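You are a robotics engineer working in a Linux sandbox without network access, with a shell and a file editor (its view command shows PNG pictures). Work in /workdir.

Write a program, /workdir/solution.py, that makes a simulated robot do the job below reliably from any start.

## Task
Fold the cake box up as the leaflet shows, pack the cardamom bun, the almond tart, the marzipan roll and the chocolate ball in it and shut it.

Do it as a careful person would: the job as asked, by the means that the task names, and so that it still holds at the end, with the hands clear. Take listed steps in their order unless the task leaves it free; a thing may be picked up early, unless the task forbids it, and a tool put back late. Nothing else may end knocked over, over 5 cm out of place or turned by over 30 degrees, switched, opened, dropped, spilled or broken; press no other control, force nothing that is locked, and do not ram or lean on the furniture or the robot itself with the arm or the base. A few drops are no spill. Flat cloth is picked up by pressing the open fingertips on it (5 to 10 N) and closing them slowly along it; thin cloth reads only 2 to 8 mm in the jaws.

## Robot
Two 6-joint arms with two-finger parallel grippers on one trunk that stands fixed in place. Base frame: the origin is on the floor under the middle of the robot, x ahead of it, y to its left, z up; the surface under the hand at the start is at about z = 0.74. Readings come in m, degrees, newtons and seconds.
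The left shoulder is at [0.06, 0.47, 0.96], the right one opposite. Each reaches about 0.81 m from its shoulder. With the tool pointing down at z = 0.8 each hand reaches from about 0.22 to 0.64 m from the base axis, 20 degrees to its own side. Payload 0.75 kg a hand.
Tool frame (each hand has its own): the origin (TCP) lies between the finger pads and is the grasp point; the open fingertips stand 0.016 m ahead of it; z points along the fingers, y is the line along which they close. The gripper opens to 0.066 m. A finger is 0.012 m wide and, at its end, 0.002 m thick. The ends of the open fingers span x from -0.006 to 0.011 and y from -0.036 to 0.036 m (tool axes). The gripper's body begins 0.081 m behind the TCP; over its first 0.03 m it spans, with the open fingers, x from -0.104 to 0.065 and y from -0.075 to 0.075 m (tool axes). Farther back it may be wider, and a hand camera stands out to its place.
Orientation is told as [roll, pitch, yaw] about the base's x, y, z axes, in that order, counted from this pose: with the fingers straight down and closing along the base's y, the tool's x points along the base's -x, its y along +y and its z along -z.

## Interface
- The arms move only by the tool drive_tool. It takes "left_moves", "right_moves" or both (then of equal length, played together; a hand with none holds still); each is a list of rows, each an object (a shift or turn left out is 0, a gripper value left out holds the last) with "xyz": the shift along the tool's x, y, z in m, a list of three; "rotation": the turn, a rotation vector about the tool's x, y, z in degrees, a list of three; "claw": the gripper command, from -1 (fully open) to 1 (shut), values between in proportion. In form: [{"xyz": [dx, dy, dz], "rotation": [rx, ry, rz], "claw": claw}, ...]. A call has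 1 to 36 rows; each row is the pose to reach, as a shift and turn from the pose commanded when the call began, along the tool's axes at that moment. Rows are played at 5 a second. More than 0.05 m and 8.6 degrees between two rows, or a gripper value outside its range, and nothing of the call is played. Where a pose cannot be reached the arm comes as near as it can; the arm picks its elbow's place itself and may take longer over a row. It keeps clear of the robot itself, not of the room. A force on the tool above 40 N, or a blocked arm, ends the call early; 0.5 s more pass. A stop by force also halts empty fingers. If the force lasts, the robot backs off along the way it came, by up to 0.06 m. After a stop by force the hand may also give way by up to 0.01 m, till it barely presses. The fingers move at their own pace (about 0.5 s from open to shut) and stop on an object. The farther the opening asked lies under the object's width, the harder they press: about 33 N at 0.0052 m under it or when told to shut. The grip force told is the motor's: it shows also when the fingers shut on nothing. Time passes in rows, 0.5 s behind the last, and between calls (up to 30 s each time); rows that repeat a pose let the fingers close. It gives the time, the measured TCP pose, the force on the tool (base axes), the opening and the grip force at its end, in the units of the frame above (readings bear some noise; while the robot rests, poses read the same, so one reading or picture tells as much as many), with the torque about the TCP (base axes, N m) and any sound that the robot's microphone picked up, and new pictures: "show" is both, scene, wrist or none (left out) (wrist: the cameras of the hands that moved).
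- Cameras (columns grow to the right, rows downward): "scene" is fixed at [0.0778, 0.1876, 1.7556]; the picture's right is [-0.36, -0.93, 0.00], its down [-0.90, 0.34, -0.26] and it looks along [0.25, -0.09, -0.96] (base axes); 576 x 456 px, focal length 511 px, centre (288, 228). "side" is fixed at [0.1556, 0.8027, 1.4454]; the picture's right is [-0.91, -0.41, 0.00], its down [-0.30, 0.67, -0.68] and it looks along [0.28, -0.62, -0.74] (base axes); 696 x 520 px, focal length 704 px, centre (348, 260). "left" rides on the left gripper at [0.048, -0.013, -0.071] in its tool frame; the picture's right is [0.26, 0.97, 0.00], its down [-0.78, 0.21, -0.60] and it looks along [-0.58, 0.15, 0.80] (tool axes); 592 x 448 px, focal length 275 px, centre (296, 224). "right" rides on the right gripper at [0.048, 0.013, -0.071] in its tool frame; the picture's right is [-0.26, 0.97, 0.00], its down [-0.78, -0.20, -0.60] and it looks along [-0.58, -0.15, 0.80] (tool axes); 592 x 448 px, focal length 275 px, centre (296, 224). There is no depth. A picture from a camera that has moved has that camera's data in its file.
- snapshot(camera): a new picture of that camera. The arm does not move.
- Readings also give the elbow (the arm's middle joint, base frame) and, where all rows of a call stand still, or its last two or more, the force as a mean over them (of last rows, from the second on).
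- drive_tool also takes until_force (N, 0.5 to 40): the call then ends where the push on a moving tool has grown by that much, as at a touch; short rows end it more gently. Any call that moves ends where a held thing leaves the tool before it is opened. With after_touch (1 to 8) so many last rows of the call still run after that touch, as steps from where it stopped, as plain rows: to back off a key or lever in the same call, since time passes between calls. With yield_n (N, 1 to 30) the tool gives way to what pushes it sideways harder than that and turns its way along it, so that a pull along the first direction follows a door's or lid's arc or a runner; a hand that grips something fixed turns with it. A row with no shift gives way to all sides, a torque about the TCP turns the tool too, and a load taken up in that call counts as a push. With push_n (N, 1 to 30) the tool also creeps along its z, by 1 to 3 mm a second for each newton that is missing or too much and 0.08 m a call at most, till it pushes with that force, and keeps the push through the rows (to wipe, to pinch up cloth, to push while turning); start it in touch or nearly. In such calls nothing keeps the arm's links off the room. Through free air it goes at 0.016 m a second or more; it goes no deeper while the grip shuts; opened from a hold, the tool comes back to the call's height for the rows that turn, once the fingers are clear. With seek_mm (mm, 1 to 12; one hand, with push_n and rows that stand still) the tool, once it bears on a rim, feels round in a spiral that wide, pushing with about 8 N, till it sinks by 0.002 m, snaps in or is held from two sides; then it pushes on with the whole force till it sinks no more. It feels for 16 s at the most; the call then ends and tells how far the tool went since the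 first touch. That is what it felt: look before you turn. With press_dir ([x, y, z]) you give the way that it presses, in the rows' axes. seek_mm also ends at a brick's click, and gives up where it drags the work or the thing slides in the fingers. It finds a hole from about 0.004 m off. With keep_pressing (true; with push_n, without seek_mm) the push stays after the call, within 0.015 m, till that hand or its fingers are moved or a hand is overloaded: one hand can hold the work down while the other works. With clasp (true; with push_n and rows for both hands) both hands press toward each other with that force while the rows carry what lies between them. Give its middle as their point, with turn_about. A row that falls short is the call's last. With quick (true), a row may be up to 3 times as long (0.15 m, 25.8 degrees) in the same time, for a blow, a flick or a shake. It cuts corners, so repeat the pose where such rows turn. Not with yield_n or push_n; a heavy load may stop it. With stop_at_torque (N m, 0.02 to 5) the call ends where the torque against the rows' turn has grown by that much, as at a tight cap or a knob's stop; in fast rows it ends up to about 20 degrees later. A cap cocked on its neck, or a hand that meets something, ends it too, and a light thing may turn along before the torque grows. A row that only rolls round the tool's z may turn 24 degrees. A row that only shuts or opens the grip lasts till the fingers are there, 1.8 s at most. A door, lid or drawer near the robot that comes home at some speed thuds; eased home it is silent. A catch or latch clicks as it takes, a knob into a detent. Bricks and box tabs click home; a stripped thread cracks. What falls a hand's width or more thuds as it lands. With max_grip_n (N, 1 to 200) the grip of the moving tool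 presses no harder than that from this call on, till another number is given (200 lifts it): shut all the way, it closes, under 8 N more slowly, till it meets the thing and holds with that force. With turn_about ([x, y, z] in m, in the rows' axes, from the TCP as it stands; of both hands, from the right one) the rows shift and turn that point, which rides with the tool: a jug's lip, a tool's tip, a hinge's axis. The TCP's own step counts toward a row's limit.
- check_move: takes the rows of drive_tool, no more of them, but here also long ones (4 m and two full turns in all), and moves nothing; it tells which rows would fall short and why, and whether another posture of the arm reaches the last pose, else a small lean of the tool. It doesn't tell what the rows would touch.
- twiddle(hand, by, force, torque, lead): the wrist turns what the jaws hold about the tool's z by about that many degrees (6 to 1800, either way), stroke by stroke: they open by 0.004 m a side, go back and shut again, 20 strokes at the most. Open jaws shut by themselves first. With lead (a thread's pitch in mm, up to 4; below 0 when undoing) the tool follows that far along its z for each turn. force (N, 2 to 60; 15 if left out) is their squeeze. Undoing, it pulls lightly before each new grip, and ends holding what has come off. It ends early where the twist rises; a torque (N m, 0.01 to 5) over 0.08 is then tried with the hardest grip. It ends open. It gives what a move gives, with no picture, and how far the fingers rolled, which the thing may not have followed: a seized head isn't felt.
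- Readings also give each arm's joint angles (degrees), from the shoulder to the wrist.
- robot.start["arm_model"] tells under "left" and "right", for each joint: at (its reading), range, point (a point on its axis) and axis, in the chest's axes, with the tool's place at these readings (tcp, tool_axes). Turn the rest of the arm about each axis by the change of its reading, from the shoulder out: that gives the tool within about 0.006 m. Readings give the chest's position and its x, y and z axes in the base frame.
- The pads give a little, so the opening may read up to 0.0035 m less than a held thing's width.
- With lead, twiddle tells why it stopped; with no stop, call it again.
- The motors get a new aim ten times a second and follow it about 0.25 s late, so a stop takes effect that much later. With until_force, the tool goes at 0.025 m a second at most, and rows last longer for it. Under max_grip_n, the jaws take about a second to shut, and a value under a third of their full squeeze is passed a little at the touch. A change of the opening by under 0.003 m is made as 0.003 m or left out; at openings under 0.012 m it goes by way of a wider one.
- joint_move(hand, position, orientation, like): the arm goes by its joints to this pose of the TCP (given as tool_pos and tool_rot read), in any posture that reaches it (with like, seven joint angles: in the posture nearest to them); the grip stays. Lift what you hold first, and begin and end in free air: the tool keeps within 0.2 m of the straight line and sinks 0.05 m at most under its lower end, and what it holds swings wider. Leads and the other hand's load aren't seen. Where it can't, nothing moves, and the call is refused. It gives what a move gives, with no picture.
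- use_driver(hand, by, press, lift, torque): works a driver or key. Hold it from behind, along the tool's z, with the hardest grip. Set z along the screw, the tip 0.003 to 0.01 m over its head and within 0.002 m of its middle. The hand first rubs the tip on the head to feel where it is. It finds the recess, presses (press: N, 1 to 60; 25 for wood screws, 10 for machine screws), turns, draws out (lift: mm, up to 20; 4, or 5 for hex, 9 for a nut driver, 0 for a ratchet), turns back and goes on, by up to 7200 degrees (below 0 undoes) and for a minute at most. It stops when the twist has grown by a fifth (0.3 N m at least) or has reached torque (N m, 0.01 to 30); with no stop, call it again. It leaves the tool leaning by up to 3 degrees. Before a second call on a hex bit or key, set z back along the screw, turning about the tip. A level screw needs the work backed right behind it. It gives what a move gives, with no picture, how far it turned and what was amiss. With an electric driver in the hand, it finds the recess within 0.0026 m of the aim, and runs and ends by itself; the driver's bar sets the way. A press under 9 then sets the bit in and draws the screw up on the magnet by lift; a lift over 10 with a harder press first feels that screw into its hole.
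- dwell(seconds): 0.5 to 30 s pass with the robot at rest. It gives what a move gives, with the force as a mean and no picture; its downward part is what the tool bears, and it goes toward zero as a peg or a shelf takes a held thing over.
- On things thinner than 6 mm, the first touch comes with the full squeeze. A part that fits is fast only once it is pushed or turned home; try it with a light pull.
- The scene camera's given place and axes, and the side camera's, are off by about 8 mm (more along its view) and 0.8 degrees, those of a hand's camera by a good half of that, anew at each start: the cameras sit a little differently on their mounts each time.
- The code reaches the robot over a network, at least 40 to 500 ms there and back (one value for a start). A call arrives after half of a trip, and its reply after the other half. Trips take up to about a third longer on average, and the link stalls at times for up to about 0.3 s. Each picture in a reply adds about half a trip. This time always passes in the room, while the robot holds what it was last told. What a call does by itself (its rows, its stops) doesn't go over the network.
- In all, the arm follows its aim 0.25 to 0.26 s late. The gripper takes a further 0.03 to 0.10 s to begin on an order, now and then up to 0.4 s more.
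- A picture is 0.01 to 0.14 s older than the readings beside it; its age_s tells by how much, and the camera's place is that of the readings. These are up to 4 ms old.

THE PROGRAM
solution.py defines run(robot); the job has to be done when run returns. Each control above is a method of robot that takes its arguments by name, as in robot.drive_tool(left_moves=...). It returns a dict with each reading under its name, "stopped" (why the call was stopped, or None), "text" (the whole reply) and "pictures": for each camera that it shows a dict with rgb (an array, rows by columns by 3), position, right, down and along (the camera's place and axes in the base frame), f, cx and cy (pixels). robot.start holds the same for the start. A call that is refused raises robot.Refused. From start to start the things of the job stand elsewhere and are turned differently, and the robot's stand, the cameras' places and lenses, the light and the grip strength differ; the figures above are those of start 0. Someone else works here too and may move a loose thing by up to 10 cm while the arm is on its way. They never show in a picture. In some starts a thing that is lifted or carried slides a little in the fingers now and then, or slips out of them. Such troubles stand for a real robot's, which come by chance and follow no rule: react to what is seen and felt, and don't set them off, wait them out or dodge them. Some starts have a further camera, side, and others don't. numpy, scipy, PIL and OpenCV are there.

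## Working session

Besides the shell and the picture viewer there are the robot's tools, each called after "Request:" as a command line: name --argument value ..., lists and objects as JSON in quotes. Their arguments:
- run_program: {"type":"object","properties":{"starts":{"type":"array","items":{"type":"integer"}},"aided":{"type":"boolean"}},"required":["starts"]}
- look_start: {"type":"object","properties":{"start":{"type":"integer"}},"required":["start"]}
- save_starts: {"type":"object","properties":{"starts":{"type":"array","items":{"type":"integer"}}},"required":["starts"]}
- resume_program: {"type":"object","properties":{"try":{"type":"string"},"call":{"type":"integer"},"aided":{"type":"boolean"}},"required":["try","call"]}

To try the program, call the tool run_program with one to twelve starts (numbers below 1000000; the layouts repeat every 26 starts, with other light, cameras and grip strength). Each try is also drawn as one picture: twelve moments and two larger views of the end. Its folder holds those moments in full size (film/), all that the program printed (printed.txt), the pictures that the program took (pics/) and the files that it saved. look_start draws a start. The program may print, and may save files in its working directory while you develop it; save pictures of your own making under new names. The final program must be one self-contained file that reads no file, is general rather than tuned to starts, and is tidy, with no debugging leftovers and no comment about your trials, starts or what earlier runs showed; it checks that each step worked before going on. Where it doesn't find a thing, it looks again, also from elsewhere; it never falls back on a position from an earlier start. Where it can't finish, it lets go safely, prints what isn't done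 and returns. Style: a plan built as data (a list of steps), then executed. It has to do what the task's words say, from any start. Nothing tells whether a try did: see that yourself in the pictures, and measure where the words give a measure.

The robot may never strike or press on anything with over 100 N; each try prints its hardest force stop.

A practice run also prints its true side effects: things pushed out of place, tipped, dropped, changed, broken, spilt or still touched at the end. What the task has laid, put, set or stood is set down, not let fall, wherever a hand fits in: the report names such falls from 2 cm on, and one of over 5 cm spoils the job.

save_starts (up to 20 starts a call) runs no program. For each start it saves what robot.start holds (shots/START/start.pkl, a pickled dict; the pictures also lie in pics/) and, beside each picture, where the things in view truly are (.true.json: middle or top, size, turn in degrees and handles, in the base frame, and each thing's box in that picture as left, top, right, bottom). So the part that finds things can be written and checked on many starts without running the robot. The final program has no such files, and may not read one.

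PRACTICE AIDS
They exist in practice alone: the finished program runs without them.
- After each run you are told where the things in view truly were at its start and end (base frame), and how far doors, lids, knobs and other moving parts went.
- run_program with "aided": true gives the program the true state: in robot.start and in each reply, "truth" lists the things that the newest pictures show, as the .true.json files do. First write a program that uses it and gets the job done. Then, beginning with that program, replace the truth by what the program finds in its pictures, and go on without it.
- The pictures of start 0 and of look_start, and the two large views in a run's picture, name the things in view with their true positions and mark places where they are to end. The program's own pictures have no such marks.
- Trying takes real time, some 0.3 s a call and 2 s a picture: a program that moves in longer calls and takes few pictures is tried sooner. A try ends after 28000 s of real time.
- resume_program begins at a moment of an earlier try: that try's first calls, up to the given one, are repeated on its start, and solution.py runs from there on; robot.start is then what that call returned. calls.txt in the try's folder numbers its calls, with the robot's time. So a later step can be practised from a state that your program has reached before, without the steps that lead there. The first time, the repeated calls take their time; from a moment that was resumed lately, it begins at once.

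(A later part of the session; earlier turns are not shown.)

```bash
cd /workdir; cat dev/kin.py dev/ctl.py
```

```text
import numpy as np, cv2, pickle, os, time, sys
from scipy.spatial.transform import Rotation as Rot
np.set_printoptions(precision=4, suppress=True, linewidth=200)
R0 = np.diag([-1., 1., -1.])
def rpy2R(a): return Rot.from_euler('xyz', a, degrees=True).as_matrix() @ R0
def rv(v): return cv2.Rodrigues(np.radians(np.array(v,float)))[0]
def rvec(R): return Rot.from_matrix(R).as_rotvec(degrees=True)
def unit(v): v=np.array(v,float); return v/np.linalg.norm(v)
def axes(z, y):
    z=unit(z); y=np.array(y,float); y=unit(y-z*(y@z)); return np.column_stack([np.cross(y,z),y,z])
def Rx(a): c,s=np.cos(a),np.sin(a); return np.array([[1,0,0],[0,c,-s],[0,s,c]])
def Ry(a): c,s=np.cos(a),np.sin(a); return np.array([[c,0,s],[0,1,0],[-s,0,c]])
def Rz(a): c,s=np.cos(a),np.sin(a); return np.array([[c,-s,0],[s,c,0],[0,0,1]])
RT=np.array([[0,0,1],[0,1,0],[-1,0,0.]])
SH={'left':np.array([0.06,0.47,0.96]),'right':np.array([0.06,-0.47,0.96])}
SG={'left':np.array([-1,1,1,-1,1,-1.]),'right':np.ones(6)}
LU=np.hypot(0.3,0.05955); AU=np.arctan2(0.05955,0.3); LF=0.3; LT=0.1998
QLO=np.radians([-175,-104,2,-175,-105,-175]); QHI=np.radians([175,70,178,175,126,175])
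def qread(h,r): return np.radians(np.array(r[h+'_joint angles'])[[0,1,3,4,5,6]])*SG[h]
def fk(h,q,jac=False):
    A=Rz(q[0]); e=SH[h]+A@Ry(q[1])@[0.05955,0,0.3]; F=A@Ry(q[1]+q[2]-np.pi/2); w=e+F[:,0]*LF
    G=F@Rx(q[3]); H=G@Ry(q[4]); R=H@Rx(q[5])@RT; p=w+R[:,2]*LT
    if not jac: return p,R
    ax=[np.array([0,0,1.]),A[:,1],A[:,1],F[:,0],G[:,1],H[:,0]]; pt=[SH[h],SH[h],e,w,w,w]
    return np.array([np.r_[np.cross(a,p-o),a] for a,o in zip(ax,pt)]).T
def ik(h,p,R,near):
    w=p-R[:,2]*LT-SH[h]; a=np.arctan2(w[1],w[0]); r=np.hypot(w[0],w[1]); d=np.linalg.norm(w)
    if d>LU+LF-1e-4: return None
    b=np.arctan2(r,w[2])-np.arccos((LU**2+d*d-LF**2)/(2*LU*d)); el=np.pi-np.arccos((LU**2+LF**2-d*d)/(2*LU*LF))
    q2=b-AU; q3=el+AU
    M=(Rz(a)@Ry(q2+q3-np.pi/2)).T@R@RT.T
    best=None
    for sg in (1,-1):
        q5=sg*np.arccos(np.clip(M[0,0],-1,1)); q4=np.arctan2(sg*M[1,0],-sg*M[2,0]); q6=np.arctan2(sg*M[0,1],sg*M[0,2])
        q=np.array([a,q2,q3,q4,q5,q6])
        if best is None or np.abs(q-near).sum()<np.abs(best-near).sum(): best=q
    return best
import copy
DATA=[]
LOG=open('log.txt','w')
def log(*a): print(*a,file=LOG,flush=True)
def claw(w): return float(np.clip(1-2*w/0.066,-1,1))
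BAND=np.radians([0.17,1.1,0.45,0.25,0.4,0.3])
KP=np.array([43,265,227,10.4,37,10.4])
class Arm:
    push=np.zeros(3)
    def __init__(s,h,r):
        s.h=h; s.read(r); s.q=s.qm.copy(); s.lag=np.zeros(6); s.bias=np.zeros(6); s.cmd=fk(h,s.q); s.moved=np.zeros(6); s.x=np.zeros(18); s.des=s.tip(s.q)
    def tip(s,q):
        p,R=fk(s.h,q+dqof(s.x,q)); return p+R@TIP,R
    def read(s,r):
        h=s.h; s.p=np.array(r[h+'_tool_pos']); s.R=rpy2R(r[h+'_tool_rot']); q=qread(h,r); q2=ik(h,s.p,s.R,q)
        s.qm=q2 if q2 is not None and np.abs(q2-q).max()<0.004 else q
        s.F=np.array(r[h+'_ft_force']); s.T=np.array(r.get(h+'_ft_torque',[0,0,0])); s.w=r[h+'_width']; s.gf=r[h+'_finger_force']
    def toq(s,p,R):
        q=ik(s.h,p-R@TIP,R,s.q)
        if q is not None: q=q-dqof(s.x,q)
        if q is None or (q<QLO).any() or (q>QHI).any(): raise ValueError(f'{s.h} out of reach {p} {None if q is None else np.degrees(q)}')
        return q
    def step(s,p,R,F=None,off=0):
        q=s.toq(p,R); d=q-s.q; s.moved+=np.abs(d); s.lag=np.clip(s.lag+4*d,-BAND,BAND); s.q=q; s.des=(p,R)
        ff=0 if F is None else fk(s.h,q,True).T@np.r_[F,np.cross(R@(TIP+[0,off,0]),F)]/KP
        s.push=np.zeros(3) if F is None else F
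        k=np.ones(6); k[1:3]=max(.2,1+min(0,s.push[2])/28)
        return fk(s.h,np.clip(q+s.lag*k-s.bias+ff,QLO,QHI))
class Bot:
    def __init__(s, robot):
        s.r=robot; s.arm={h:Arm(h,robot.start) for h in SH}; s.truth={}; s.take(robot.start); s.n=0; s.shots=[]; s.c,s.B=s.frame()
    def take(s,r):
        s.last=r
        for a in s.arm.values():
            if 'left_tool_pos' in r: a.read(r)
        for t in r.get('truth') or []: s.truth[t['name']]=t
        if r.get('truth') and r.get('pictures'): s.fresh={t['name']:t for t in r['truth']}
    def poses(s,h,way,vel,w):
        "way points: (p,R,grip,F,off): p is the place of the point `off` along tool y from the tips' middle"
        p,R=s.arm[h].des; out=[]; F=s.arm[h].push
        for q in way:
            p1,R1=np.array(q[0],float),q[1]; g=q[2] if len(q)>2 else None; F1=np.array(q[3],float) if len(q)>3 and q[3] is not None else np.zeros(3); off=q[4] if len(q)>4 else 0
            d=rvec(R.T@R1); p=p+R[:,1]*off
            n=max(1,int(np.ceil(max(np.linalg.norm(p1-p)/vel,np.linalg.norm(d)/w)-1e-6)))
            for i in range(1,n+1): Ri=R@rv(d*i/n); out.append((p+(p1-p)*i/n-Ri[:,1]*off,Ri,g,F+(F1-F)*i/n,off))
            p,R,F=p1-R1[:,1]*off,R1,F1
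        return out
    def go(s,left=None,right=None,vel=0.025,w=5,show='none',hold=0,free=False,tag='',**kw):
        old={h:copy.deepcopy(a.__dict__) for h,a in s.arm.items()}; n0=s.n
        try: return s.go_(left,right,vel,w,show,hold,free,tag,**kw)
        except ValueError:
            if s.n<=n0+1:
                for h,a in s.arm.items(): a.__dict__=old[h]
            raise
    def go_(s,left,right,vel,w,show,hold,free,tag,**kw):
        P={h:s.poses(h,wy,vel,w) for h,wy in (('left',left),('right',right)) if wy}
        n=max(len(v) for v in P.values())+hold
        for h in P:
            P[h]+= [P[h][-1]]*(n-len(P[h])); a=s.arm[h]; a.moved[:]=0
            a.off=P[h][-1][4]; P[h]=[a.step(p,R,F,o)+(g,) for p,R,g,F,o in P[h]]
        def fill():
          while True:
            bad=None; prev={h:s.arm[h].cmd+(None,) for h in P}
            for i in range(len(P[h])):
                if any(np.linalg.norm(P[k][i][0]-prev[k][0])>0.049 or np.linalg.norm(rvec(prev[k][1].T@P[k][i][1]))>8.4 for k in P): bad=i; break
                prev={k:P[k][i] for k in P}
            if bad is None: break
            for k in P:
                (p0,Ra,g0),(p1,Rb,g1)=prev[k],P[k][bad]; P[k].insert(bad,((p0+p1)/2,Ra@rv(rvec(Ra.T@Rb)/2),g1))
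        h=list(P)[0]; again=0
        while P[h]:
            fill(); n=len(P[h]); a={}; j=1
            while j<min(n,36) and all(np.linalg.norm(rvec(s.arm[k].cmd[1].T@P[k][j][1]))<150 for k in P): j+=1
            for k in P:
                p0,Rc=s.arm[k].cmd; rr=[]
                for p,R,g in P[k][:j]:
                    row={'xyz':(Rc.T@(p-p0)).tolist(),'rotation':rvec(Rc.T@R).tolist()}
                    if g is not None: row['claw']=claw(g)
                    rr.append(row)
                a[k+'_moves']=rr
            t=s.r.check_move(**a)['text']; s.n+=1
            if 'short' in t: raise ValueError(tag+' '+t[:300])
            if show!='none' and j>=n: a['show']=show
            r=s.r.drive_tool(**a,**kw); s.take(r); s.n+=1; s.keep(r)
            for k in P: s.arm[k].cmd=P[k][j-1][:2]
            extra=[l for l in r['text'].split('\n') if not l.startswith(('left','right','time_s','chest','stops so far','stopped in row')) or 'short' in l]
            if extra: log('TEXT',extra)
            if r['stopped']:
                log('STOP',r['stopped'][:60])
                for k in P: s.arm[k].cmd=fk(k,s.arm[k].qm)
                if 'held' in r['stopped'] and again<3: again+=1; j=min(j,int(r['stopped'].split()[3]))-1
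                else:
                    for k in P: a=s.arm[k]; a.q=a.qm.copy(); a.lag[:]=0; a.bias[:]=0; a.des=a.tip(a.q); a.push=np.zeros(3)
                    break
            for k in P: P[k]=P[k][j:]
        for h in P:
            a=s.arm[h]; p,R=a.tip(a.qm)
            log(s.n,tag,h[0],r['time_s'],np.round(s.B.T@(p+R[:,1]*np.sign(a.off)*a.w/2-s.c)*1000,1),'e',np.round(s.B.T@(p-a.des[0])*1000,1),np.round(s.B.T@rvec(R@a.des[1].T),1),'F',np.round(s.B.T@a.F),'w',a.w,a.gf)
            DATA.append(dict(h=h,tag=tag,qc=ik(h,*a.cmd,a.qm),qm=a.qm,q=a.q,F=a.F,T=a.T,lag=a.lag.copy(),push=a.push,moved=a.moved.copy(),stop=r['stopped'],w=a.w,gf=a.gf,x=a.x))
            if free: a.bias+=np.where(a.moved>BAND,0.4,0)*(a.qm-a.q)
        return r
    def keep(s,r):
        for c,p in (r.get('pictures') or {}).items():
            s.shots.append(dict(p,cam=c,n=s.n,q={h:a.qm for h,a in s.arm.items()},lag={h:a.lag.copy() for h,a in s.arm.items()},w={h:a.w for h,a in s.arm.items()},truth=dict(s.truth)))
    def snap(s,*cs):
        for c in cs: r=s.r.snapshot(camera=c); s.take(r); s.n+=1; s.keep(r)
        return r['pictures'][c]
    def frame(s):
        T=s.fresh; flat=lambda *ns: all(abs(s.ang(n))<2.5 for n in ns); A=[];P=[];D=[]
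        K={'right side':(91.4,0,-90),'left side':(-91.4,0,90),'front wall':(0,-76.5,180),'back wall':(0,76.6,0)}
        if flat('front wall'): K['wall top']=(0,-129.7,180)
        if flat('back wall'): K['lid']=(0,130,0)
        if flat('back wall','lid'): K.update({'right lid wing':(86.3,201.5,-90),'left lid wing':(-86.3,201.5,90),'lid flap':(0,273,0)})
        if 'cake box' in T: A.append(0); P.append(complex(*T['cake box']['centre'][:2])); D.append(np.exp(1j*np.radians(T['cake box']['yaw'])))
        for k,(x,y,a) in K.items():
            t=T.get('cake box '+k)
            if t: A.append(complex(x,y)/1000); P.append(complex(*t['pivot'][:2])); D.append(complex(*t['axis'][:2])*np.exp(-1j*np.radians(a)))
        if not A: return s.c,s.B
        A=np.array(A);P=np.array(P); r=((P-P.mean())*np.conj(A-A.mean())).sum()+np.mean(D)*.015; r/=abs(r); c=P.mean()-r*A.mean()
        return np.array([c.real,c.imag,0.74]),Rz(np.angle(r))
    def angles(s):
        log('  ANG',s.n,{''.join(w[0] for w in n[9:].split()):t['now'] for n,t in s.truth.items() if 'now' in t and abs(t['now'])>1.4}, np.round(s.frame()[0][:2]*1000),round(rvec(s.frame()[1])[2],1),s.truth['cake box']['tilt'] or '')
    def dump(s): pickle.dump(s.shots,open('shots.pkl','wb'))
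    def W(s,x,y,z): return s.c+s.B@np.array([x,y,z])/1000
    def O(s,z,y): return s.B@axes(z,y)
    def jgo(s,show='none',**goal):
        way={}; Q={h:(s.arm[h].q.copy(),s.arm[h].toq(*g[:2])) for h,g in goal.items()}
        n=int(max(np.abs(b-a).max() for a,b in Q.values())/0.08)+1
        for h,(a,b) in Q.items(): way[h]=[s.arm[h].tip(a+(b-a)*i/n)+tuple(goal[h][2:]) for i in range(1,n+1)]
        return s.go(**way,free=True,hold=1,vel=0.04,w=7.5,show=show)
    def sync(s,h,up=0.02):
        a=s.arm[h]; p=a.p+[0,0,up]; R=a.R; r=s.r.joint_move(hand=h,position=p.tolist(),orientation=Rot.from_matrix(R@R0.T).as_euler('xyz',degrees=True).tolist()); s.take(r); s.n+=1
        a.cmd=(p,R); a.q=ik(h,p,R,a.qm); a.lag[:]=0; a.bias[:]=0; a.des=a.tip(a.q); a.push=np.zeros(3); log('SYNC',a.p-p)
    def dwell(s,t): s.take(s.r.dwell(seconds=t)); s.n+=1
    def ang(s,n): return s.truth.get('cake box '+n,{'now':0})['now']
    def refit(s,*cs):
        if cs: s.snap(*cs)
        s.c,s.B=s.frame(); s.angles(); s.save(str(s.n),True)
    def save(s,name,q=False):
        pickle.dump(dict(arm={h:a.__dict__ for h,a in s.arm.items()},truth=s.truth,n=s.n,c=s.c,B=s.B),open(name+'.ck','wb')); q or log('CHECKPOINT',name,s.n)
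def load(robot,f):
    d=pickle.load(open('/workdir/runs/'+f+'.ck','rb')); b=Bot.__new__(Bot); b.r=robot; b.shots=[]; b.arm={}
    for h,v in d.pop('arm').items(): b.arm[h]=Arm.__new__(Arm); b.arm[h].__dict__=v
    b.__dict__.update(d); b.fresh=b.truth; return b
def lean(az,a,spin):
    "tool leaning by a toward azimuth az (the way it points); spin = heading of tool y"
    return rv(a*np.array([np.sin(np.radians(az)),-np.cos(np.radians(az)),0]))@rv([0,0,spin-90])@R0
def prefix(robot):
    b=Bot(robot); W=b.W; B=b.B
    park={'left':(np.array([0.30,0.42,0.98]),R0),'right':(np.array([0.30,-0.35,0.98]),R0)}
    b.jgo(**park); b.snap('scene','side')
    for p,R in [(W(50,150,130),lean(0,0,0)),(W(60,60,110),lean(-90,30,30)),(W(60,-60,100),lean(-60,20,90)),(W(20,60,110),lean(180,25,90)),(W(-40,120,130),lean(180,15,170)),(W(40,200,130),lean(90,15,140))]:
        b.jgo(left=(p,B@R,0.066),show='wrist')
    b.jgo(left=park['left'])
    for p,R in [(W(60,-120,130),lean(90,15,90)),(W(60,-20,100),lean(70,40,130)),(W(0,-30,110),lean(110,30,180)),(W(20,-80,90),lean(90,35,60)),(W(-20,-160,110),lean(90,5,170))]:
        b.jgo(right=(p,B@R,0.066),show='wrist')
    for h,a in b.arm.items(): a.x=calibrate(h,[p for p in b.shots if p['cam']==h],b.c,b.B); a.des=a.tip(a.q)
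    b.save('cal'); return b

def at(p,R,side,w):
    "tool tip-centre when the finger on `side` (+-1 along tool y) has its tip at p"
    return p-R[:,1]*side*w/2
```

```bash
cd /workdir; cat dev/prim.py
```

```text
def cs(a): return np.cos(np.radians(a)),np.sin(np.radians(a))
class Flap:
    def __init__(s,b,name,x,y,az,L,spin,h='left'):
        s.b=b; s.h=h; s.name=name; s.H=np.array([x,y,1.5]); s.az=az; s.u=np.r_[cs(az),0]; s.L=L; s.spin=spin; s.sg=1 if cs(az-spin)[0]>0 else -1
    def ang(s): return round(s.b.ang(s.name)+(s.b.ang('wall top') if s.name=='inner wall' else 0),1)
    def at(s,d,z): return s.b.W(*(s.H+s.u*d+[0,0,z-1.5]))
    def on(s,a,r): c,n=cs(a); return s.at(r*c,1.5+r*n)
    def O(s,a): return s.b.B@lean(s.az,a,s.spin)
    def F(s,d,z): return s.b.B@(s.u*d+[0,0,z])
def drag(b,goal,yaw,N=20,h='left',pt=(20,0),spin=0):
    W=b.W; R=b.B@lean(0,0,spin); p=W(*pt,3); F=np.array([0,0,-N])
    b.jgo(**{h:(p+[0,0,.08],R,0.066)}); b.go(**{h:[(p+[0,0,.01],R)]},free=True,hold=1)
    b.go(**{h:[(p,R),(p,R,None,F)]},vel=.004,hold=1)
    b.c=np.array([*goal,0.74]); b.B=rv([0,0,yaw]); R1=b.B@lean(0,0,spin); p1=W(*pt,3); u=unit(p1-p)*N*.21
    b.go(**{h:[(p,R,None,F+u),(p1,R1,None,F+u)]},vel=.012,w=3,hold=3,tag='drag')
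    b.go(**{h:[(p1,R1,None,F),(p1,R1),(p1+[0,0,.09],R1)]},hold=1); b.refit('scene')
def seat(b,f,N,d,th=-3.0,w=.066):
    R=f.O(th); p=f.at(d,3); F=f.F(0,-N); o=-f.sg*w/2
    b.jgo(**{f.h:(p+[0,0,.07]-R[:,1]*o,R,w)})
    b.go(**{f.h:[(p+[0,0,.01],R,None,None,o)]},free=True,hold=1)
    b.go(**{f.h:[(p,R,None,None,o),(p,R,None,F,o)]},vel=.004,hold=1)
def stroke(b,f,rows,N,pull,**kw):
    "rows: (d of inner tip, lean, true width mm, asked width mm)"
    way=[]; s=unit((f.at(0,0)-SH[f.h])*[1,1,0])@b.B@f.u
    for d,th,w,g in rows: R=f.O(th); way.append((f.at(d,3),R,None if g is None else g/1000,f.F(-pull,-N*np.interp(th,[8,25],[.92+.08*s,.8+.2*s])),-f.sg*w/2000))
    return b.go(**{f.h:way},vel=.04,w=8.01,**kw)
def IW(b): return Flap(b,'inner wall',0,-129.7,-90,58.3,90)
def LF_(b): return Flap(b,'lid flap',0,273,90,45.3,90)
def RW(b): return Flap(b,'right lid wing',86.3,200,0,46.1,0)
def LW(b): return Flap(b,'left lid wing',-86.3,200,180,46.1,0)
def RS(b): return Flap(b,'right side',91.4,0,0,53.5,0)
def LS(b): return Flap(b,'left side',-91.4,0,180,53.5,0)
def press(b,h,p,R,w,N):
    b.jgo(**{h:(p+[0,0,.07],R,w)}); b.go(**{h:[(p+[0,0,.01],R)]},free=True,hold=1)
    b.go(**{h:[(p,R),(p,R,None,[0,0,-N])]},vel=.004,hold=1,tag='press')
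def unpress(b,h,up=.08):
    p,R=b.arm[h].des; b.go(**{h:[(p,R),(p+[0,0,up],R)]},hold=1)
def slide(b,h,goal,yaw,N=12):
    p,R=b.arm[h].des; B=rv([0,0,yaw]); c=np.array([*goal,.74]); p1=c+B@b.B.T@(p-b.c); R1=B@b.B.T@R; F=np.array([0,0,-N]); u=unit(p1-p)*N*.2
    b.go(**{h:[(p,R,None,F+u),(p1,R1,None,F+u),(p1,R1,None,F)]},vel=.012,w=3,hold=2,tag='slide'); b.refit('scene')

def ramp(a,b,n): return np.linspace(a,b,n+1)[1:]
def tilt(b,f):
    a=b.arm[f.h]; p,R=a.tip(a.qm); return np.degrees(np.arcsin(R[2,1]*f.sg))

def st(b,f):
    a=b.arm[f.h]; p,R=a.tip(a.qm); pi=p-R[:,1]*f.sg*a.w/2
    return f'{a.w*1000:.1f}/{a.gf:.0f} z{(pi[2]-.74)*1000:.1f} t{tilt(b,f):.1f} F{a.F[2]:.0f}'
class quiet:
    def __enter__(s): global log; s.l=log; log=lambda *a:s.l(*a) if a[0] in('STOP','---','TEXT') else None
    def __exit__(s,*a): global log; log=s.l
def level(b,f,N,d,w,drop):
    want=-np.degrees(drop/(f.L-d)); a0=want; seat(b,f,N,d,a0,w/1000)
    for i in range(4):
        e=want-tilt(b,f)
        if abs(e)<.3: break
        a0+=np.clip(e*1.2,-1.5,1.5); stroke(b,f,[(d,a0,w,None)],N,0,hold=1)
    return a0
def leave(b,f,d,th,w,N):
    ws=np.linspace(w,66,max(3,int(th/7)+2))[1:]
    stroke(b,f,[(d,th,ws[0],ws[0])]+[(d,a,x,x) for a,x in zip(ramp(th,0,len(ws)),ws)],N*.6,0,max_grip_n=200)
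    p,R=b.arm[f.h].des; b.go(**{f.h:[(p,R),(p+[0,0,.07],R)]},show='wrist',hold=1); b.refit('scene')
def first(b,f,N=24,G=12,top=48,d=-1):
    A=b.arm[f.h]; L=f.L; w=min(66,L-d+7); w1=L-d
    a0=level(b,f,15,d,w,2.4)
    stroke(b,f,[(d,a0,w,0),(d,a0,(w+w1)/2,0),(d,a0,w1,0)],15,0,hold=5,max_grip_n=G); w=A.w*1000; o=[st(b,f)]
    for n in (12,10,8):
        if A.w*1000<L-2.2: break
        stroke(b,f,[(d,a0,w,None)],n,0,hold=2); o+=[f'{A.w*1000:.1f}']
    stroke(b,f,[(d,a0-.5,w,None)],N,0,hold=1); a0-=.5
    for i in range(4):
        if tilt(b,f)<-np.degrees(2.5/w1) or A.w*1000<L-5: break
        a0-=.7; stroke(b,f,[(d,a0,w,None)],N,0,hold=1)
    o+=[i,st(b,f)]; w=A.w*1000
    for a,c in ((a0,20),(20,top)):
        stroke(b,f,[(d,x,w,None) for x in ramp(a,c,16 if a<0 else 10)],N,0,hold=1,show='wrist'); o+=['|',st(b,f),f.ang()]
        if A.gf<2: break
    leave(b,f,d,c,A.w*1000,N); log('---',f.name,*o,'=>',f.ang(),np.round(b.c[:2]*1000)); return f.ang()>8
def again(b,f,N=24,G=8,top=46,Dm=22,wait=3):
    A=b.arm[f.h]; L=f.L; rho=f.ang(); D=min(Dm,61-L*cs(rho)[0],rho*.6); seat(b,f,N,-D,0)
    w=D+L*cs(rho)[0]; stroke(b,f,[(-D,0,x,0) for x in ramp(66,w,3)],N,0,hold=4,max_grip_n=G,show='wrist'); o=[round(D),st(b,f),f.ang()]
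    e=np.sqrt(max(0,L*L-(A.w*1000-D+1)**2))
    def wid(t): c,s=cs(t); return D*c+np.sqrt(max(4,L*L-(e+D*s)**2))
    for a,c in ((0,top/2),(top/2,top)):
        stroke(b,f,[(-D,t,wid(t),None) for t in ramp(a,c,8)],N,0,hold=2,show='wrist'); o+=['|',round(wid(c)),st(b,f),f.ang()]
    stroke(b,f,[(-D,top,A.w*1000,None)],N,0,hold=wait*5,show='wrist'); o+=['|',st(b,f),f.ang()]
    leave(b,f,-D,top,A.w*1000,N); log('---','  ',*o,'=>',f.ang(),np.round(b.c[:2]*1000))
def crease(b,f,goal=68):
    with quiet():
        for i in range(6):
            if f.ang()>8 or first(b,f): break
        for i in range(4):
            if 8<f.ang()<goal: again(b,f,wait=6 if f.ang()>40 else 2)

def carry(b,goal,yaw,sx=1,h='left',y=0,spin=0):
    a=b.ang('right side' if sx>0 else 'left side'); R=b.B@lean(0,0,spin); p=b.W(sx*(91.4+45/np.tan(np.radians(a))),y,22); up=np.array([0,0,.06])
    b.jgo(**{h:(p+up,R,.04)}); b.go(**{h:[(p,R)]},free=True,hold=1,vel=.015)
    b.go(**{h:[(p,R,0)]},hold=4,max_grip_n=20)
    b.c=np.array([*goal,0.74]); b.B=rv([0,0,yaw]); R=b.B@lean(0,0,spin); p=b.W(sx*91.4,y,23)
    b.go(**{h:[(p,R)]},vel=.015,w=4,hold=1,tag='carry')
    b.go(**{h:[(p,R,.04),(p,R),(p+up,R)]},hold=1,max_grip_n=200,vel=.015); b.refit('scene')
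def ear(b,sx,sy,a1=158,R=44,N=22,h='left',wait=2,r=28,lift=7):
    name=('right' if sx>0 else 'left')+(' back' if sy>0 else ' front')+' ear'; A=b.arm[h]; side=name.split()[0]+' side'
    a0=max(0,b.ang(name)); out=50*cs(b.ang(side))[0]
    u=lambda a: np.array([-sx*cs(a)[1],sy*cs(a)[0]]); O=np.array([sx*91.4,sy*73.3]); P=O+R*u(a1)
    hd=lambda v: np.degrees(np.arctan2(v[1],v[0])); sl=hd(u(a0-80))
    path=[]; aa=np.linspace(a0,a1-7,15)
    for a in aa:
        C=O+np.interp(a,[a0,a1],[r,R])*u(a)+(3+max(0,out*cs(a)[0])*.5)*u(a-90); v=C-P; path.append((hd(v),min(66,np.linalg.norm(v))))
    S=np.degrees(np.unwrap(np.radians([sl]+[p[0] for p in path]))); Wd=[66]+[p[1] for p in path]
    def pose(s,w,flip,z=3,F=None,a=0):
        d=np.array(cs(s)); k=np.array([sx*np.interp(a,[35,90],[-7,6]),0]); v=k-d*(k@d)+lift*d
        return (b.W(*P,z),b.B@lean(hd(v),np.linalg.norm(v),s+180*flip),w/1000,F,(-1 if flip==0 else 1)*w/2000)
    def cost(flip):
        try: q=np.unwrap([A.toq(*pose(s,0,flip)[:2])[5] for s in S]); return abs(q).max()
        except ValueError: return 9
    flip=min((0,1),key=cost); F=[0,0,-N]
    p,Rr,_,_,o=pose(sl,66,flip,85,a=a0); b.jgo(**{h:(p-Rr[:,1]*o,Rr,.066)})
    b.go(**{h:[pose(sl,66,flip,12,a=a0)]},free=True,hold=1,vel=.02); b.go(**{h:[pose(sl,66,flip,a=a0),pose(sl,66,flip,F=F,a=a0)]},vel=.004,hold=1,show='wrist'); o=[flip,b.ang(name)]
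    rows=[pose(s,w,flip,F=F,a=a) for s,w,a in zip(S[1:],Wd[1:],aa)]
    for k in (rows[:3],rows[3:9],rows[9:]):
        b.go(**{h:k},w=8,show='wrist',hold=wait*5 if k[-1] is rows[-1] else 0); o+=['|',round(b.ang(name)),round(b.ang(side)),f'{A.w*1000:.0f}/{A.gf:.0f} F{A.F[2]:.0f} y{rvec(b.frame()[1])[2]:.0f}']
    k=int(np.argmin(np.abs(aa-.52*a1))); s=S[1+k]; w=min(66,Wd[1+k]+12)
    b.go(**{h:[pose(a,x,flip,F=F,a=99) for a,x in zip(ramp(S[-1],s,6),ramp(Wd[-1],w,6))]+[pose(s,w,flip,a=99),pose(s,w,flip,85,a=99)]},w=8,vel=.02,hold=1); b.refit('scene')
    log('---',b.n,name,*o,'=>',b.ang(name),b.ang(side),np.round(b.c[:2]*1000),round(rvec(b.B)[2]))

def FW(b): return Flap(b,'front wall',0,-76.5,-90,61,90)
def front(b,f,N=22,G=12,top=44,d=5):
    A=b.arm[f.h]; seat(b,f,N,d,-1); w=f.L-d
    stroke(b,f,[(d,-1,x,0) for x in ramp(66,w,3)],N,0,hold=5,max_grip_n=G,show='wrist'); o=[st(b,f)]
    for a,c in ((-1,20),(20,top)):
        stroke(b,f,[(d,x,w,None) for x in ramp(a,c,8)],N,0,hold=1,show='wrist'); o+=['|',st(b,f),f.ang()]
    leave(b,f,d,c,A.w*1000,N); log('---',b.n,f.name,*o,'=>',f.ang(),np.round(b.c[:2]*1000))

def tell(b,tag,h='right'):
    A=b.arm[h]; p,R=A.tip(A.qm); c,B=b.frame()
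    log('---',b.n,tag,*[round(b.ang(n)) for n in ('front wall','wall top','inner wall')],'|',*[round(b.ang(n)) for n in ('right side','left side','right front ear','left front ear')],'|',np.round(B.T@(p-c)*1000),f'{A.w*1000:.1f}/{A.gf:.0f}',np.round(B.T@A.F),'box',np.round(c[:2]*1000),round(rvec(B)[2]),b.truth['cake box']['tilt'] or '')
def anchor(b,N=24):
    press(b,'left',b.W(0,45,3),b.B@lean(-90,30,90),0,N)
def roll(b,upto=9):
    f=Flap(b,'front wall',0,-76.5,-90,61,90,'right'); A=b.arm['right']
    def row(u,z,lam,w,Fu=0,Fz=0,g=None): return (f.at(u,z),f.O(-lam),(w if g is None else g)/1000,f.F(Fu,Fz),f.sg*w/2000)
    if b.ang('front wall')<10:
        e=np.array([60,0])+38*np.array(cs(b.ang('inner wall')+b.ang('wall top')))
        def held(a,w,up=0): u,z=Rz(np.radians(a))[:2,:2]@e; return (f.at(u,z+1.5+up),f.O(a/7),w/1000)
        b.jgo(right=held(0,34,60)); b.go(right=[held(0,34)],free=True,hold=1,vel=.015)
        b.go(right=[held(0,0)],hold=5,max_grip_n=8,show='wrist'); tell(b,'gripped')
        b.go(right=[held(a,0)+([0,0,3],) for a in (8,16,24,32,40,48)],vel=.007,hold=5,show='wrist'); tell(b,'lift')
        b.go(right=[held(35,0),held(25,0),held(25,40),held(25,40),held(25,40,40)],vel=.015,hold=1,show='wrist',max_grip_n=200); tell(b,'back')
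    p,R,_,_,o=row(72,85,40,66); b.go(right=[(p-R[:,1]*o+[0,0,.01],R,.066),row(72,12,40,66)],vel=.03,w=8,free=True)
    b.go(right=[row(58,6,40,66)],free=True,hold=1,vel=.015,show='wrist'); tell(b,'landed')
    arc=lambda a: row(40*cs(a)[0]+2*cs(a)[1],1.5+40*cs(a)[1]-2*cs(a)[0],40,66,-a/30*cs(a)[1],a/30*cs(a)[0])
    b.go(right=[row(44,10,40,66)]+[arc(a) for a in (30,45,60)],vel=.008,hold=1,show='wrist'); tell(b,'arc60')
    b.go(right=[arc(a) for a in (75,85)],vel=.008,hold=2,show='wrist'); tell(b,'arc85')
    b.save('raised'); U=5
    for tag,rows,kw in (('unlean',[row(U,41,l,w,-2,z) for l,w,z in ((33,55,0),(26,46,-1),(18,44,-3),(9,42,-5),(0,40,-6))],{}),
        ('down1',[row(U-1,z,0,w,0,-8) for z,w in ((33,39),(25,37))],{}),
        ('down2',[row(U-1,z,0,w,0,-10) for z,w in ((18,34),(12,30))],{}),
        ('close1',[row(3,10,0,w,0,-6) for w in (26,22)],dict(max_grip_n=15)),
        ('close2',[row(3,9,0,w,0,-6) for w in (18,14)],dict(max_grip_n=20)),
        ('squeeze',[row(2,8,0,10,0,-6,g=0)],dict(max_grip_n=200)),
        ('pull',[row(2,8,0,10,0,-18,g=0)],{})):
        r=b.go(right=rows,vel=.008,hold=4,show='wrist',**kw); tell(b,tag)
        if r['stopped'] and 'held' not in r['stopped']: return
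    b.save('squeezed')
    b.go(right=[row(4,12,0,16),row(8,12,0,26),row(12,14,0,40)],hold=3,show='wrist',max_grip_n=200); tell(b,'open')
    b.save('opened')

def roll2(b,x0=0):
    f=Flap(b,'front wall',x0,-76.5,-90,61,90,'right'); A=b.arm['right']
    def row(u,z,lam,w,Fu=0,Fz=0,g=None): return (f.at(u,z),f.O(-lam),(w if g is None else g)/1000,f.F(Fu,Fz),-f.sg*w/2000)
    e=60+51.6*cs(b.ang('inner wall')+b.ang('wall top'))[0]
    b.jgo(right=row(e+40,90,30,0)[:3]); b.go(right=[row(e+16,30,30,0),row(e+6,5,30,0)],free=True,hold=1,vel=.015)
    arc=lambda a,lam,w: row(95*cs(a)[0],1.5+95*cs(a)[1],lam,w,-2*cs(a)[1],2*cs(a)[0])
    over=lambda a,lam,w: row(-4+40*cs(a)[0],57+40*cs(a)[1],lam,w,-4*cs(a)[1],4*cs(a)[0])
    steps=[('under',[row(e-11,5,30,0)],{}),('arc45',[arc(a,30,0) for a in (10,20,32,45)],{}),('arc90',[arc(a,30,0) for a in (57,69,80,90)],{}),
        ('over135',[over(a,l,w) for a,l,w in ((105,25,10),(120,20,20),(135,15,30))],{}),
        ('over180',[over(a,l,w) for a,l,w in ((150,10,40),(165,5,48),(180,0,50))],{}),
        ('down0',[row(u,z,0,w,0,-6) for u,z,w in ((-42,48,48),(-38,40,43))],{}),
        ('down1',[row(u,z,0,w,0,-8) for u,z,w in ((-35,33,39),(-33,25,37))],{}),
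        ('down2',[row(u,z,0,w,0,-10) for u,z,w in ((-30,18,34),(-26,12,30))],{}),
        ('close1',[row(3-w,10,0,w,0,-6) for w in (26,22)],dict(max_grip_n=15)),
        ('close2',[row(3-w,9,0,w,0,-4) for w in (18,14)],dict(max_grip_n=20)),
        ('squeeze',[row(-8,8,0,10,0,-2,g=0)],dict(max_grip_n=200))]
    for tag,rows,kw in steps:
        r=b.go(right=rows,vel=.01,hold=3,show='wrist',**kw); tell(b,tag)
        if r['stopped'] and 'held' not in r['stopped']: return
    b.save('squeezed')
    b.go(right=[row(-12,10,0,16),row(-16,12,0,24)],hold=3,show='wrist',max_grip_n=200); tell(b,'open')
    b.save('opened')

def roll3(b,x0=0,ell=36):
    f=Flap(b,'front wall',x0,-76.5,-90,61,90,'right'); A=b.arm['right']; V=lambda a: np.array(cs(a))
    def row(u,z,lam,w,Fu=0,Fz=0,g=None): return (f.at(u,z),f.O(-lam),(w if g is None else g)/1000,f.F(Fu,Fz),-f.sg*w/2000)
    def cfg(h0,rel,lam,w=None,F=4):
        h1=max(min(10,(rel-22)/2),rel-117); psi=h0+rel; H1=53.2*V(h0)+[0,1.5]; H2=H1+6.7*V(h0+h1)
        p=H2+ell*V(psi)+(1.5+(52-ell)*np.tan(np.radians(np.clip(113-lam-psi,0,40))))*V(psi-90)+([2,0] if psi<200 else [0,0])
        if w is None: j=V(-lam); n=V(h0-90); w=max((H1+2*n-p)@j,(2-(p-[0,1.5])@n)/(j@n))
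        return row(*p,lam,w,*(F*V(min(psi+90,h0+185))))
    e=60+51.6*cs(b.ang('inner wall')+b.ang('wall top'))[0]
    b.jgo(right=row(e+40,90,30,0)[:3]); b.go(right=[row(e+16,30,30,0),row(e+6,6,30,0)],free=True,hold=1,vel=.015)
    steps=[('h25',[row(e-9,6,30,0),cfg(5,38,30,0,2),cfg(25,48,30,0,3)],{}),('h62',[cfg(45,52,30,0,3),cfg(62,56,30,25,3)],{}),
        ('r92',[cfg(72,64,30,50,3),cfg(76,78,28,48,3),cfg(78,92,25,None,3)],{}),
        ('r120',[cfg(79,105,20,None,3),cfg(80,120,15)],dict(max_grip_n=12)),('r150',[cfg(81,135,10,F=6),cfg(82,150,5,F=8)],{}),
        ('r165',[cfg(84,158,2,F=8),cfg(86,165,0,F=8)],{}),
        ('squeeze',[cfg(88,172,0),row(-8,24,0,9,0,-3,g=0)],dict(max_grip_n=14)),
        ('drag',[row(-8,22,0,9,0,-22,g=0),row(-8,6,0,9,0,-24,g=0)],{})]
    for tag,rows,kw in steps:
        r=b.go(right=rows,vel=.008 if tag!='drag' else .003,hold=4,show='wrist',**kw); tell(b,tag); b.save(str(b.n),True)
        if r['stopped'] and 'held' not in r['stopped'] or b.ang('front wall')<3: return
    b.go(right=[row(-8,10,0,9,g=0),row(-12,10,0,16),row(-16,10,0,24)],hold=3,show='wrist',max_grip_n=200); tell(b,'open')
    b.save('opened')

def fold(b,f,goal=155,D=38,N=24,G=20,top=45,wait=10):
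    A=b.arm[f.h]; seat(b,f,N,-D,0); w=D*cs(goal)[1]/cs(goal-top)[1]
    stroke(b,f,[(-D,t,66,None) for t in ramp(0,top,8)],N,0)
    stroke(b,f,[(-D,top,x,x) for x in ramp(66,w,12)],N,0,hold=3,max_grip_n=G,show='wrist'); o=[goal,round(w,1),st(b,f),f.ang()]
    b.dwell(min(30,wait))
    if wait>30: b.dwell(wait-30)
    b.snap('left'); sd=f.name.split()[0]; o+=['|',f.ang(),b.ang(sd+' front ear'),b.ang(sd+' back ear')]
    stroke(b,f,[(-D,top,x,x) for x in ramp(w,66,6)]+[(-D,t,66,None) for t in ramp(top,0,6)],N*.7,0,max_grip_n=200)
    p,R=A.des; b.go(**{f.h:[(p,R),(p+[0,0,.08],R)]},show='wrist',hold=1); b.refit('scene')
    log('---','  fold',*o,'=>',f.ang(),b.ang(sd+' front ear'),b.ang(sd+' back ear'),np.round(b.c[:2]*1000))
def first2(b,f,N=26,G=9,top=46,d=-3):
    A=b.arm[f.h]; L=f.L; w=min(66,L-d+7); w1=L-d; HH=lambda: (b.ang('wall top'),b.ang('inner wall'))
    a0=level(b,f,15,d,w,2.4)
    stroke(b,f,[(d,a0,w,None)],N,0,hold=1)
    for i in range(3):
        if tilt(b,f)<-np.degrees(2.3/w1): break
        a0-=.7; stroke(b,f,[(d,a0,w,None)],N,0,hold=1)
    stroke(b,f,[(d,a0,w,0),(d,a0,(w+w1)/2,0),(d,a0,w1,0)],N,0,hold=5,max_grip_n=G); w=A.w*1000; o=[st(b,f)]
    for a,c in ((a0,18),(18,30),(30,top)):
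        stroke(b,f,[(d,x,w,None) for x in ramp(a,c,14 if a<0 else 5)],N,0,hold=1,show='wrist'); o+=['|',st(b,f),*HH()]
        if A.gf<2 or A.w<.03: break
    leave(b,f,d,c,A.w*1000,N); log('---','first2',*o,'=>',*HH(),np.round(b.c[:2]*1000)); return f.ang()>8
def prefixL(robot):
    b=Bot(robot); W=b.W; B=b.B
    b.jgo(left=(np.array([0.30,0.42,0.98]),R0),right=(np.array([0.30,-0.35,0.98]),R0)); b.snap('scene')
    for p,R in [(W(30,150,130),lean(0,0,0)),(W(40,60,110),lean(-90,30,30)),(W(40,-60,100),lean(-60,20,90)),(W(0,60,110),lean(180,25,90)),(W(-40,120,130),lean(180,15,170)),(W(20,200,130),lean(90,15,140))]:
        try: b.jgo(left=(p,B@R,0.066),show='wrist')
        except ValueError as e: log('skip',str(e)[:80])
    a=b.arm['left']; a.x=calibrate('left',[p for p in b.shots if p['cam']=='left'],b.c,b.B); a.des=a.tip(a.q); return b
def first3(b,f,N,G,D,extra,stops=(1,7,13,19,30,44)):
    A=b.arm[f.h]; L=f.L; w=min(66,L+D+6); w1=L+D; a0=-2.; n=N*.8; seat(b,f,n,-D,a0,w/1000)
    def trim(a,w,tol=2):
        nonlocal n
        for i in range(3):
            e=N-A.F[2]
            if abs(e)<tol: break
            n=np.clip(n+np.clip(e,-8,8),5,45); stroke(b,f,[(-D,a,w,None)],n,0,hold=1)
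    trim(a0,w); T=[tilt(b,f)]
    for i in range(6):
        a0-=.8; stroke(b,f,[(-D,a0,w,None)],n,0,hold=1); T.append(tilt(b,f))
        if T[-1]<-1.9 and T[-2]-T[-1]<.3: break
    a0+=.8-extra; stroke(b,f,[(-D,a0,w,None)],n,0,hold=1); trim(a0,w)
    stroke(b,f,[(-D,a0,w,0),(-D,a0,(w+w1)/2,0),(-D,a0,w1,0)],n,0,hold=6,max_grip_n=G)
    o=[f'n{n:.0f} a{a0:.1f} T{T[-1]:.1f} {A.w*1000-w1:.1f}/{A.gf:.0f} t{tilt(b,f):.1f} F{A.F[2]:.0f}']; w=A.w*1000; a=a0
    for c in stops:
        if A.gf<2 or A.w*1000<w1-D-7: break
        stroke(b,f,[(-D,x,w,None) for x in ramp(a,c,8)],n,0,hold=1,show='wrist' if c>1 else 'none'); a=c
        o+=[f'|{A.w*1000-w1:.1f}/{A.gf:.0f} F{A.F[2]:.0f} t{tilt(b,f):.0f}'+(f' {f.ang()-tilt(b,f):.1f}' if c>1 else '')]; w=A.w*1000
        n=np.clip(n+np.clip((N-A.F[2])*.5,-4,4),5,45)
    leave(b,f,-D,max(a,1),max(A.w*1000,20),n); log('---',''.join(k[0] for k in f.name.split()),N,G,D,*o,'=>',f.ang(),b.ang('wall top') if 'inner' in f.name else ''); return f.ang()>8
def first4(b,f,N=25,G=10,D=4,stops=(10,21,32)):
    A=b.arm[f.h]; L=f.L; w=min(66,L+D+5); w1=L+D; a=-1.; n=10; seat(b,f,n,-D,a,w/1000)
    drop=lambda: -np.radians(tilt(b,f))*w; tq=lambda: A.T@A.R[:,0]*f.sg
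    T0=None; o=[]
    for i in range(16):
        e=N-A.F[2]; ready=abs(e)<4
        if ready and T0 is None and a<-1.2: T0=tq()
        if T0 is not None: o.append(f'{drop():.1f}:{tq()-T0:.2f}')
        if T0 is not None and (abs(tq()-T0)>.35 and drop()>1.9 or drop()>2.9) and e<6: break
        n=np.clip(n+np.clip(e*.9,-6,6),3,40)
        if e<8: a-=np.clip((2.2-drop())*.6,.25,.6)
        if stroke(b,f,[(-D,a,w,None)],n,0,hold=1)['stopped']: n=8
    o=[f'n{n:.0f} a{a:.1f} T{T0 or 0:.1f}']+o[-3:]
    stroke(b,f,[(-D,a,w,w1-5),(-D,a,(w+w1)/2,w1-5),(-D,a,w1,w1-5)],n,0,hold=6,max_grip_n=G)
    o+=[f'| {A.w*1000-w1:.1f}/{A.gf:.0f} {drop():.1f} F{A.F[2]:.0f}']; w=A.w*1000
    for c in stops:
        if A.gf<3: break
        stroke(b,f,[(-D,x,w,None) for x in ramp(a,c,12 if a<0 else 7)],n,0,hold=1,show='wrist'); a=c
        o+=[f'|{A.w*1000-w1:.1f}/{A.gf:.0f} F{A.F[2]:.0f} {f.ang()-tilt(b,f):.1f}']; w=A.w*1000
        n=np.clip(n+np.clip((N-A.F[2])*.5,-4,4),3,40)
    leave(b,f,-D,max(a,1),A.w*1000,n); log('---',''.join(k[0] for k in f.name.split()),G,*o,'=>',f.ang(),b.ang('wall top') if 'inner' in f.name else ''); return f.ang()>7
def away(b,h='left'):
    p,R=b.arm[h].des; b.go(**{h:[(p,R,.066),(p+[0,0,.08],R)]},max_grip_n=200); b.refit('scene')
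```

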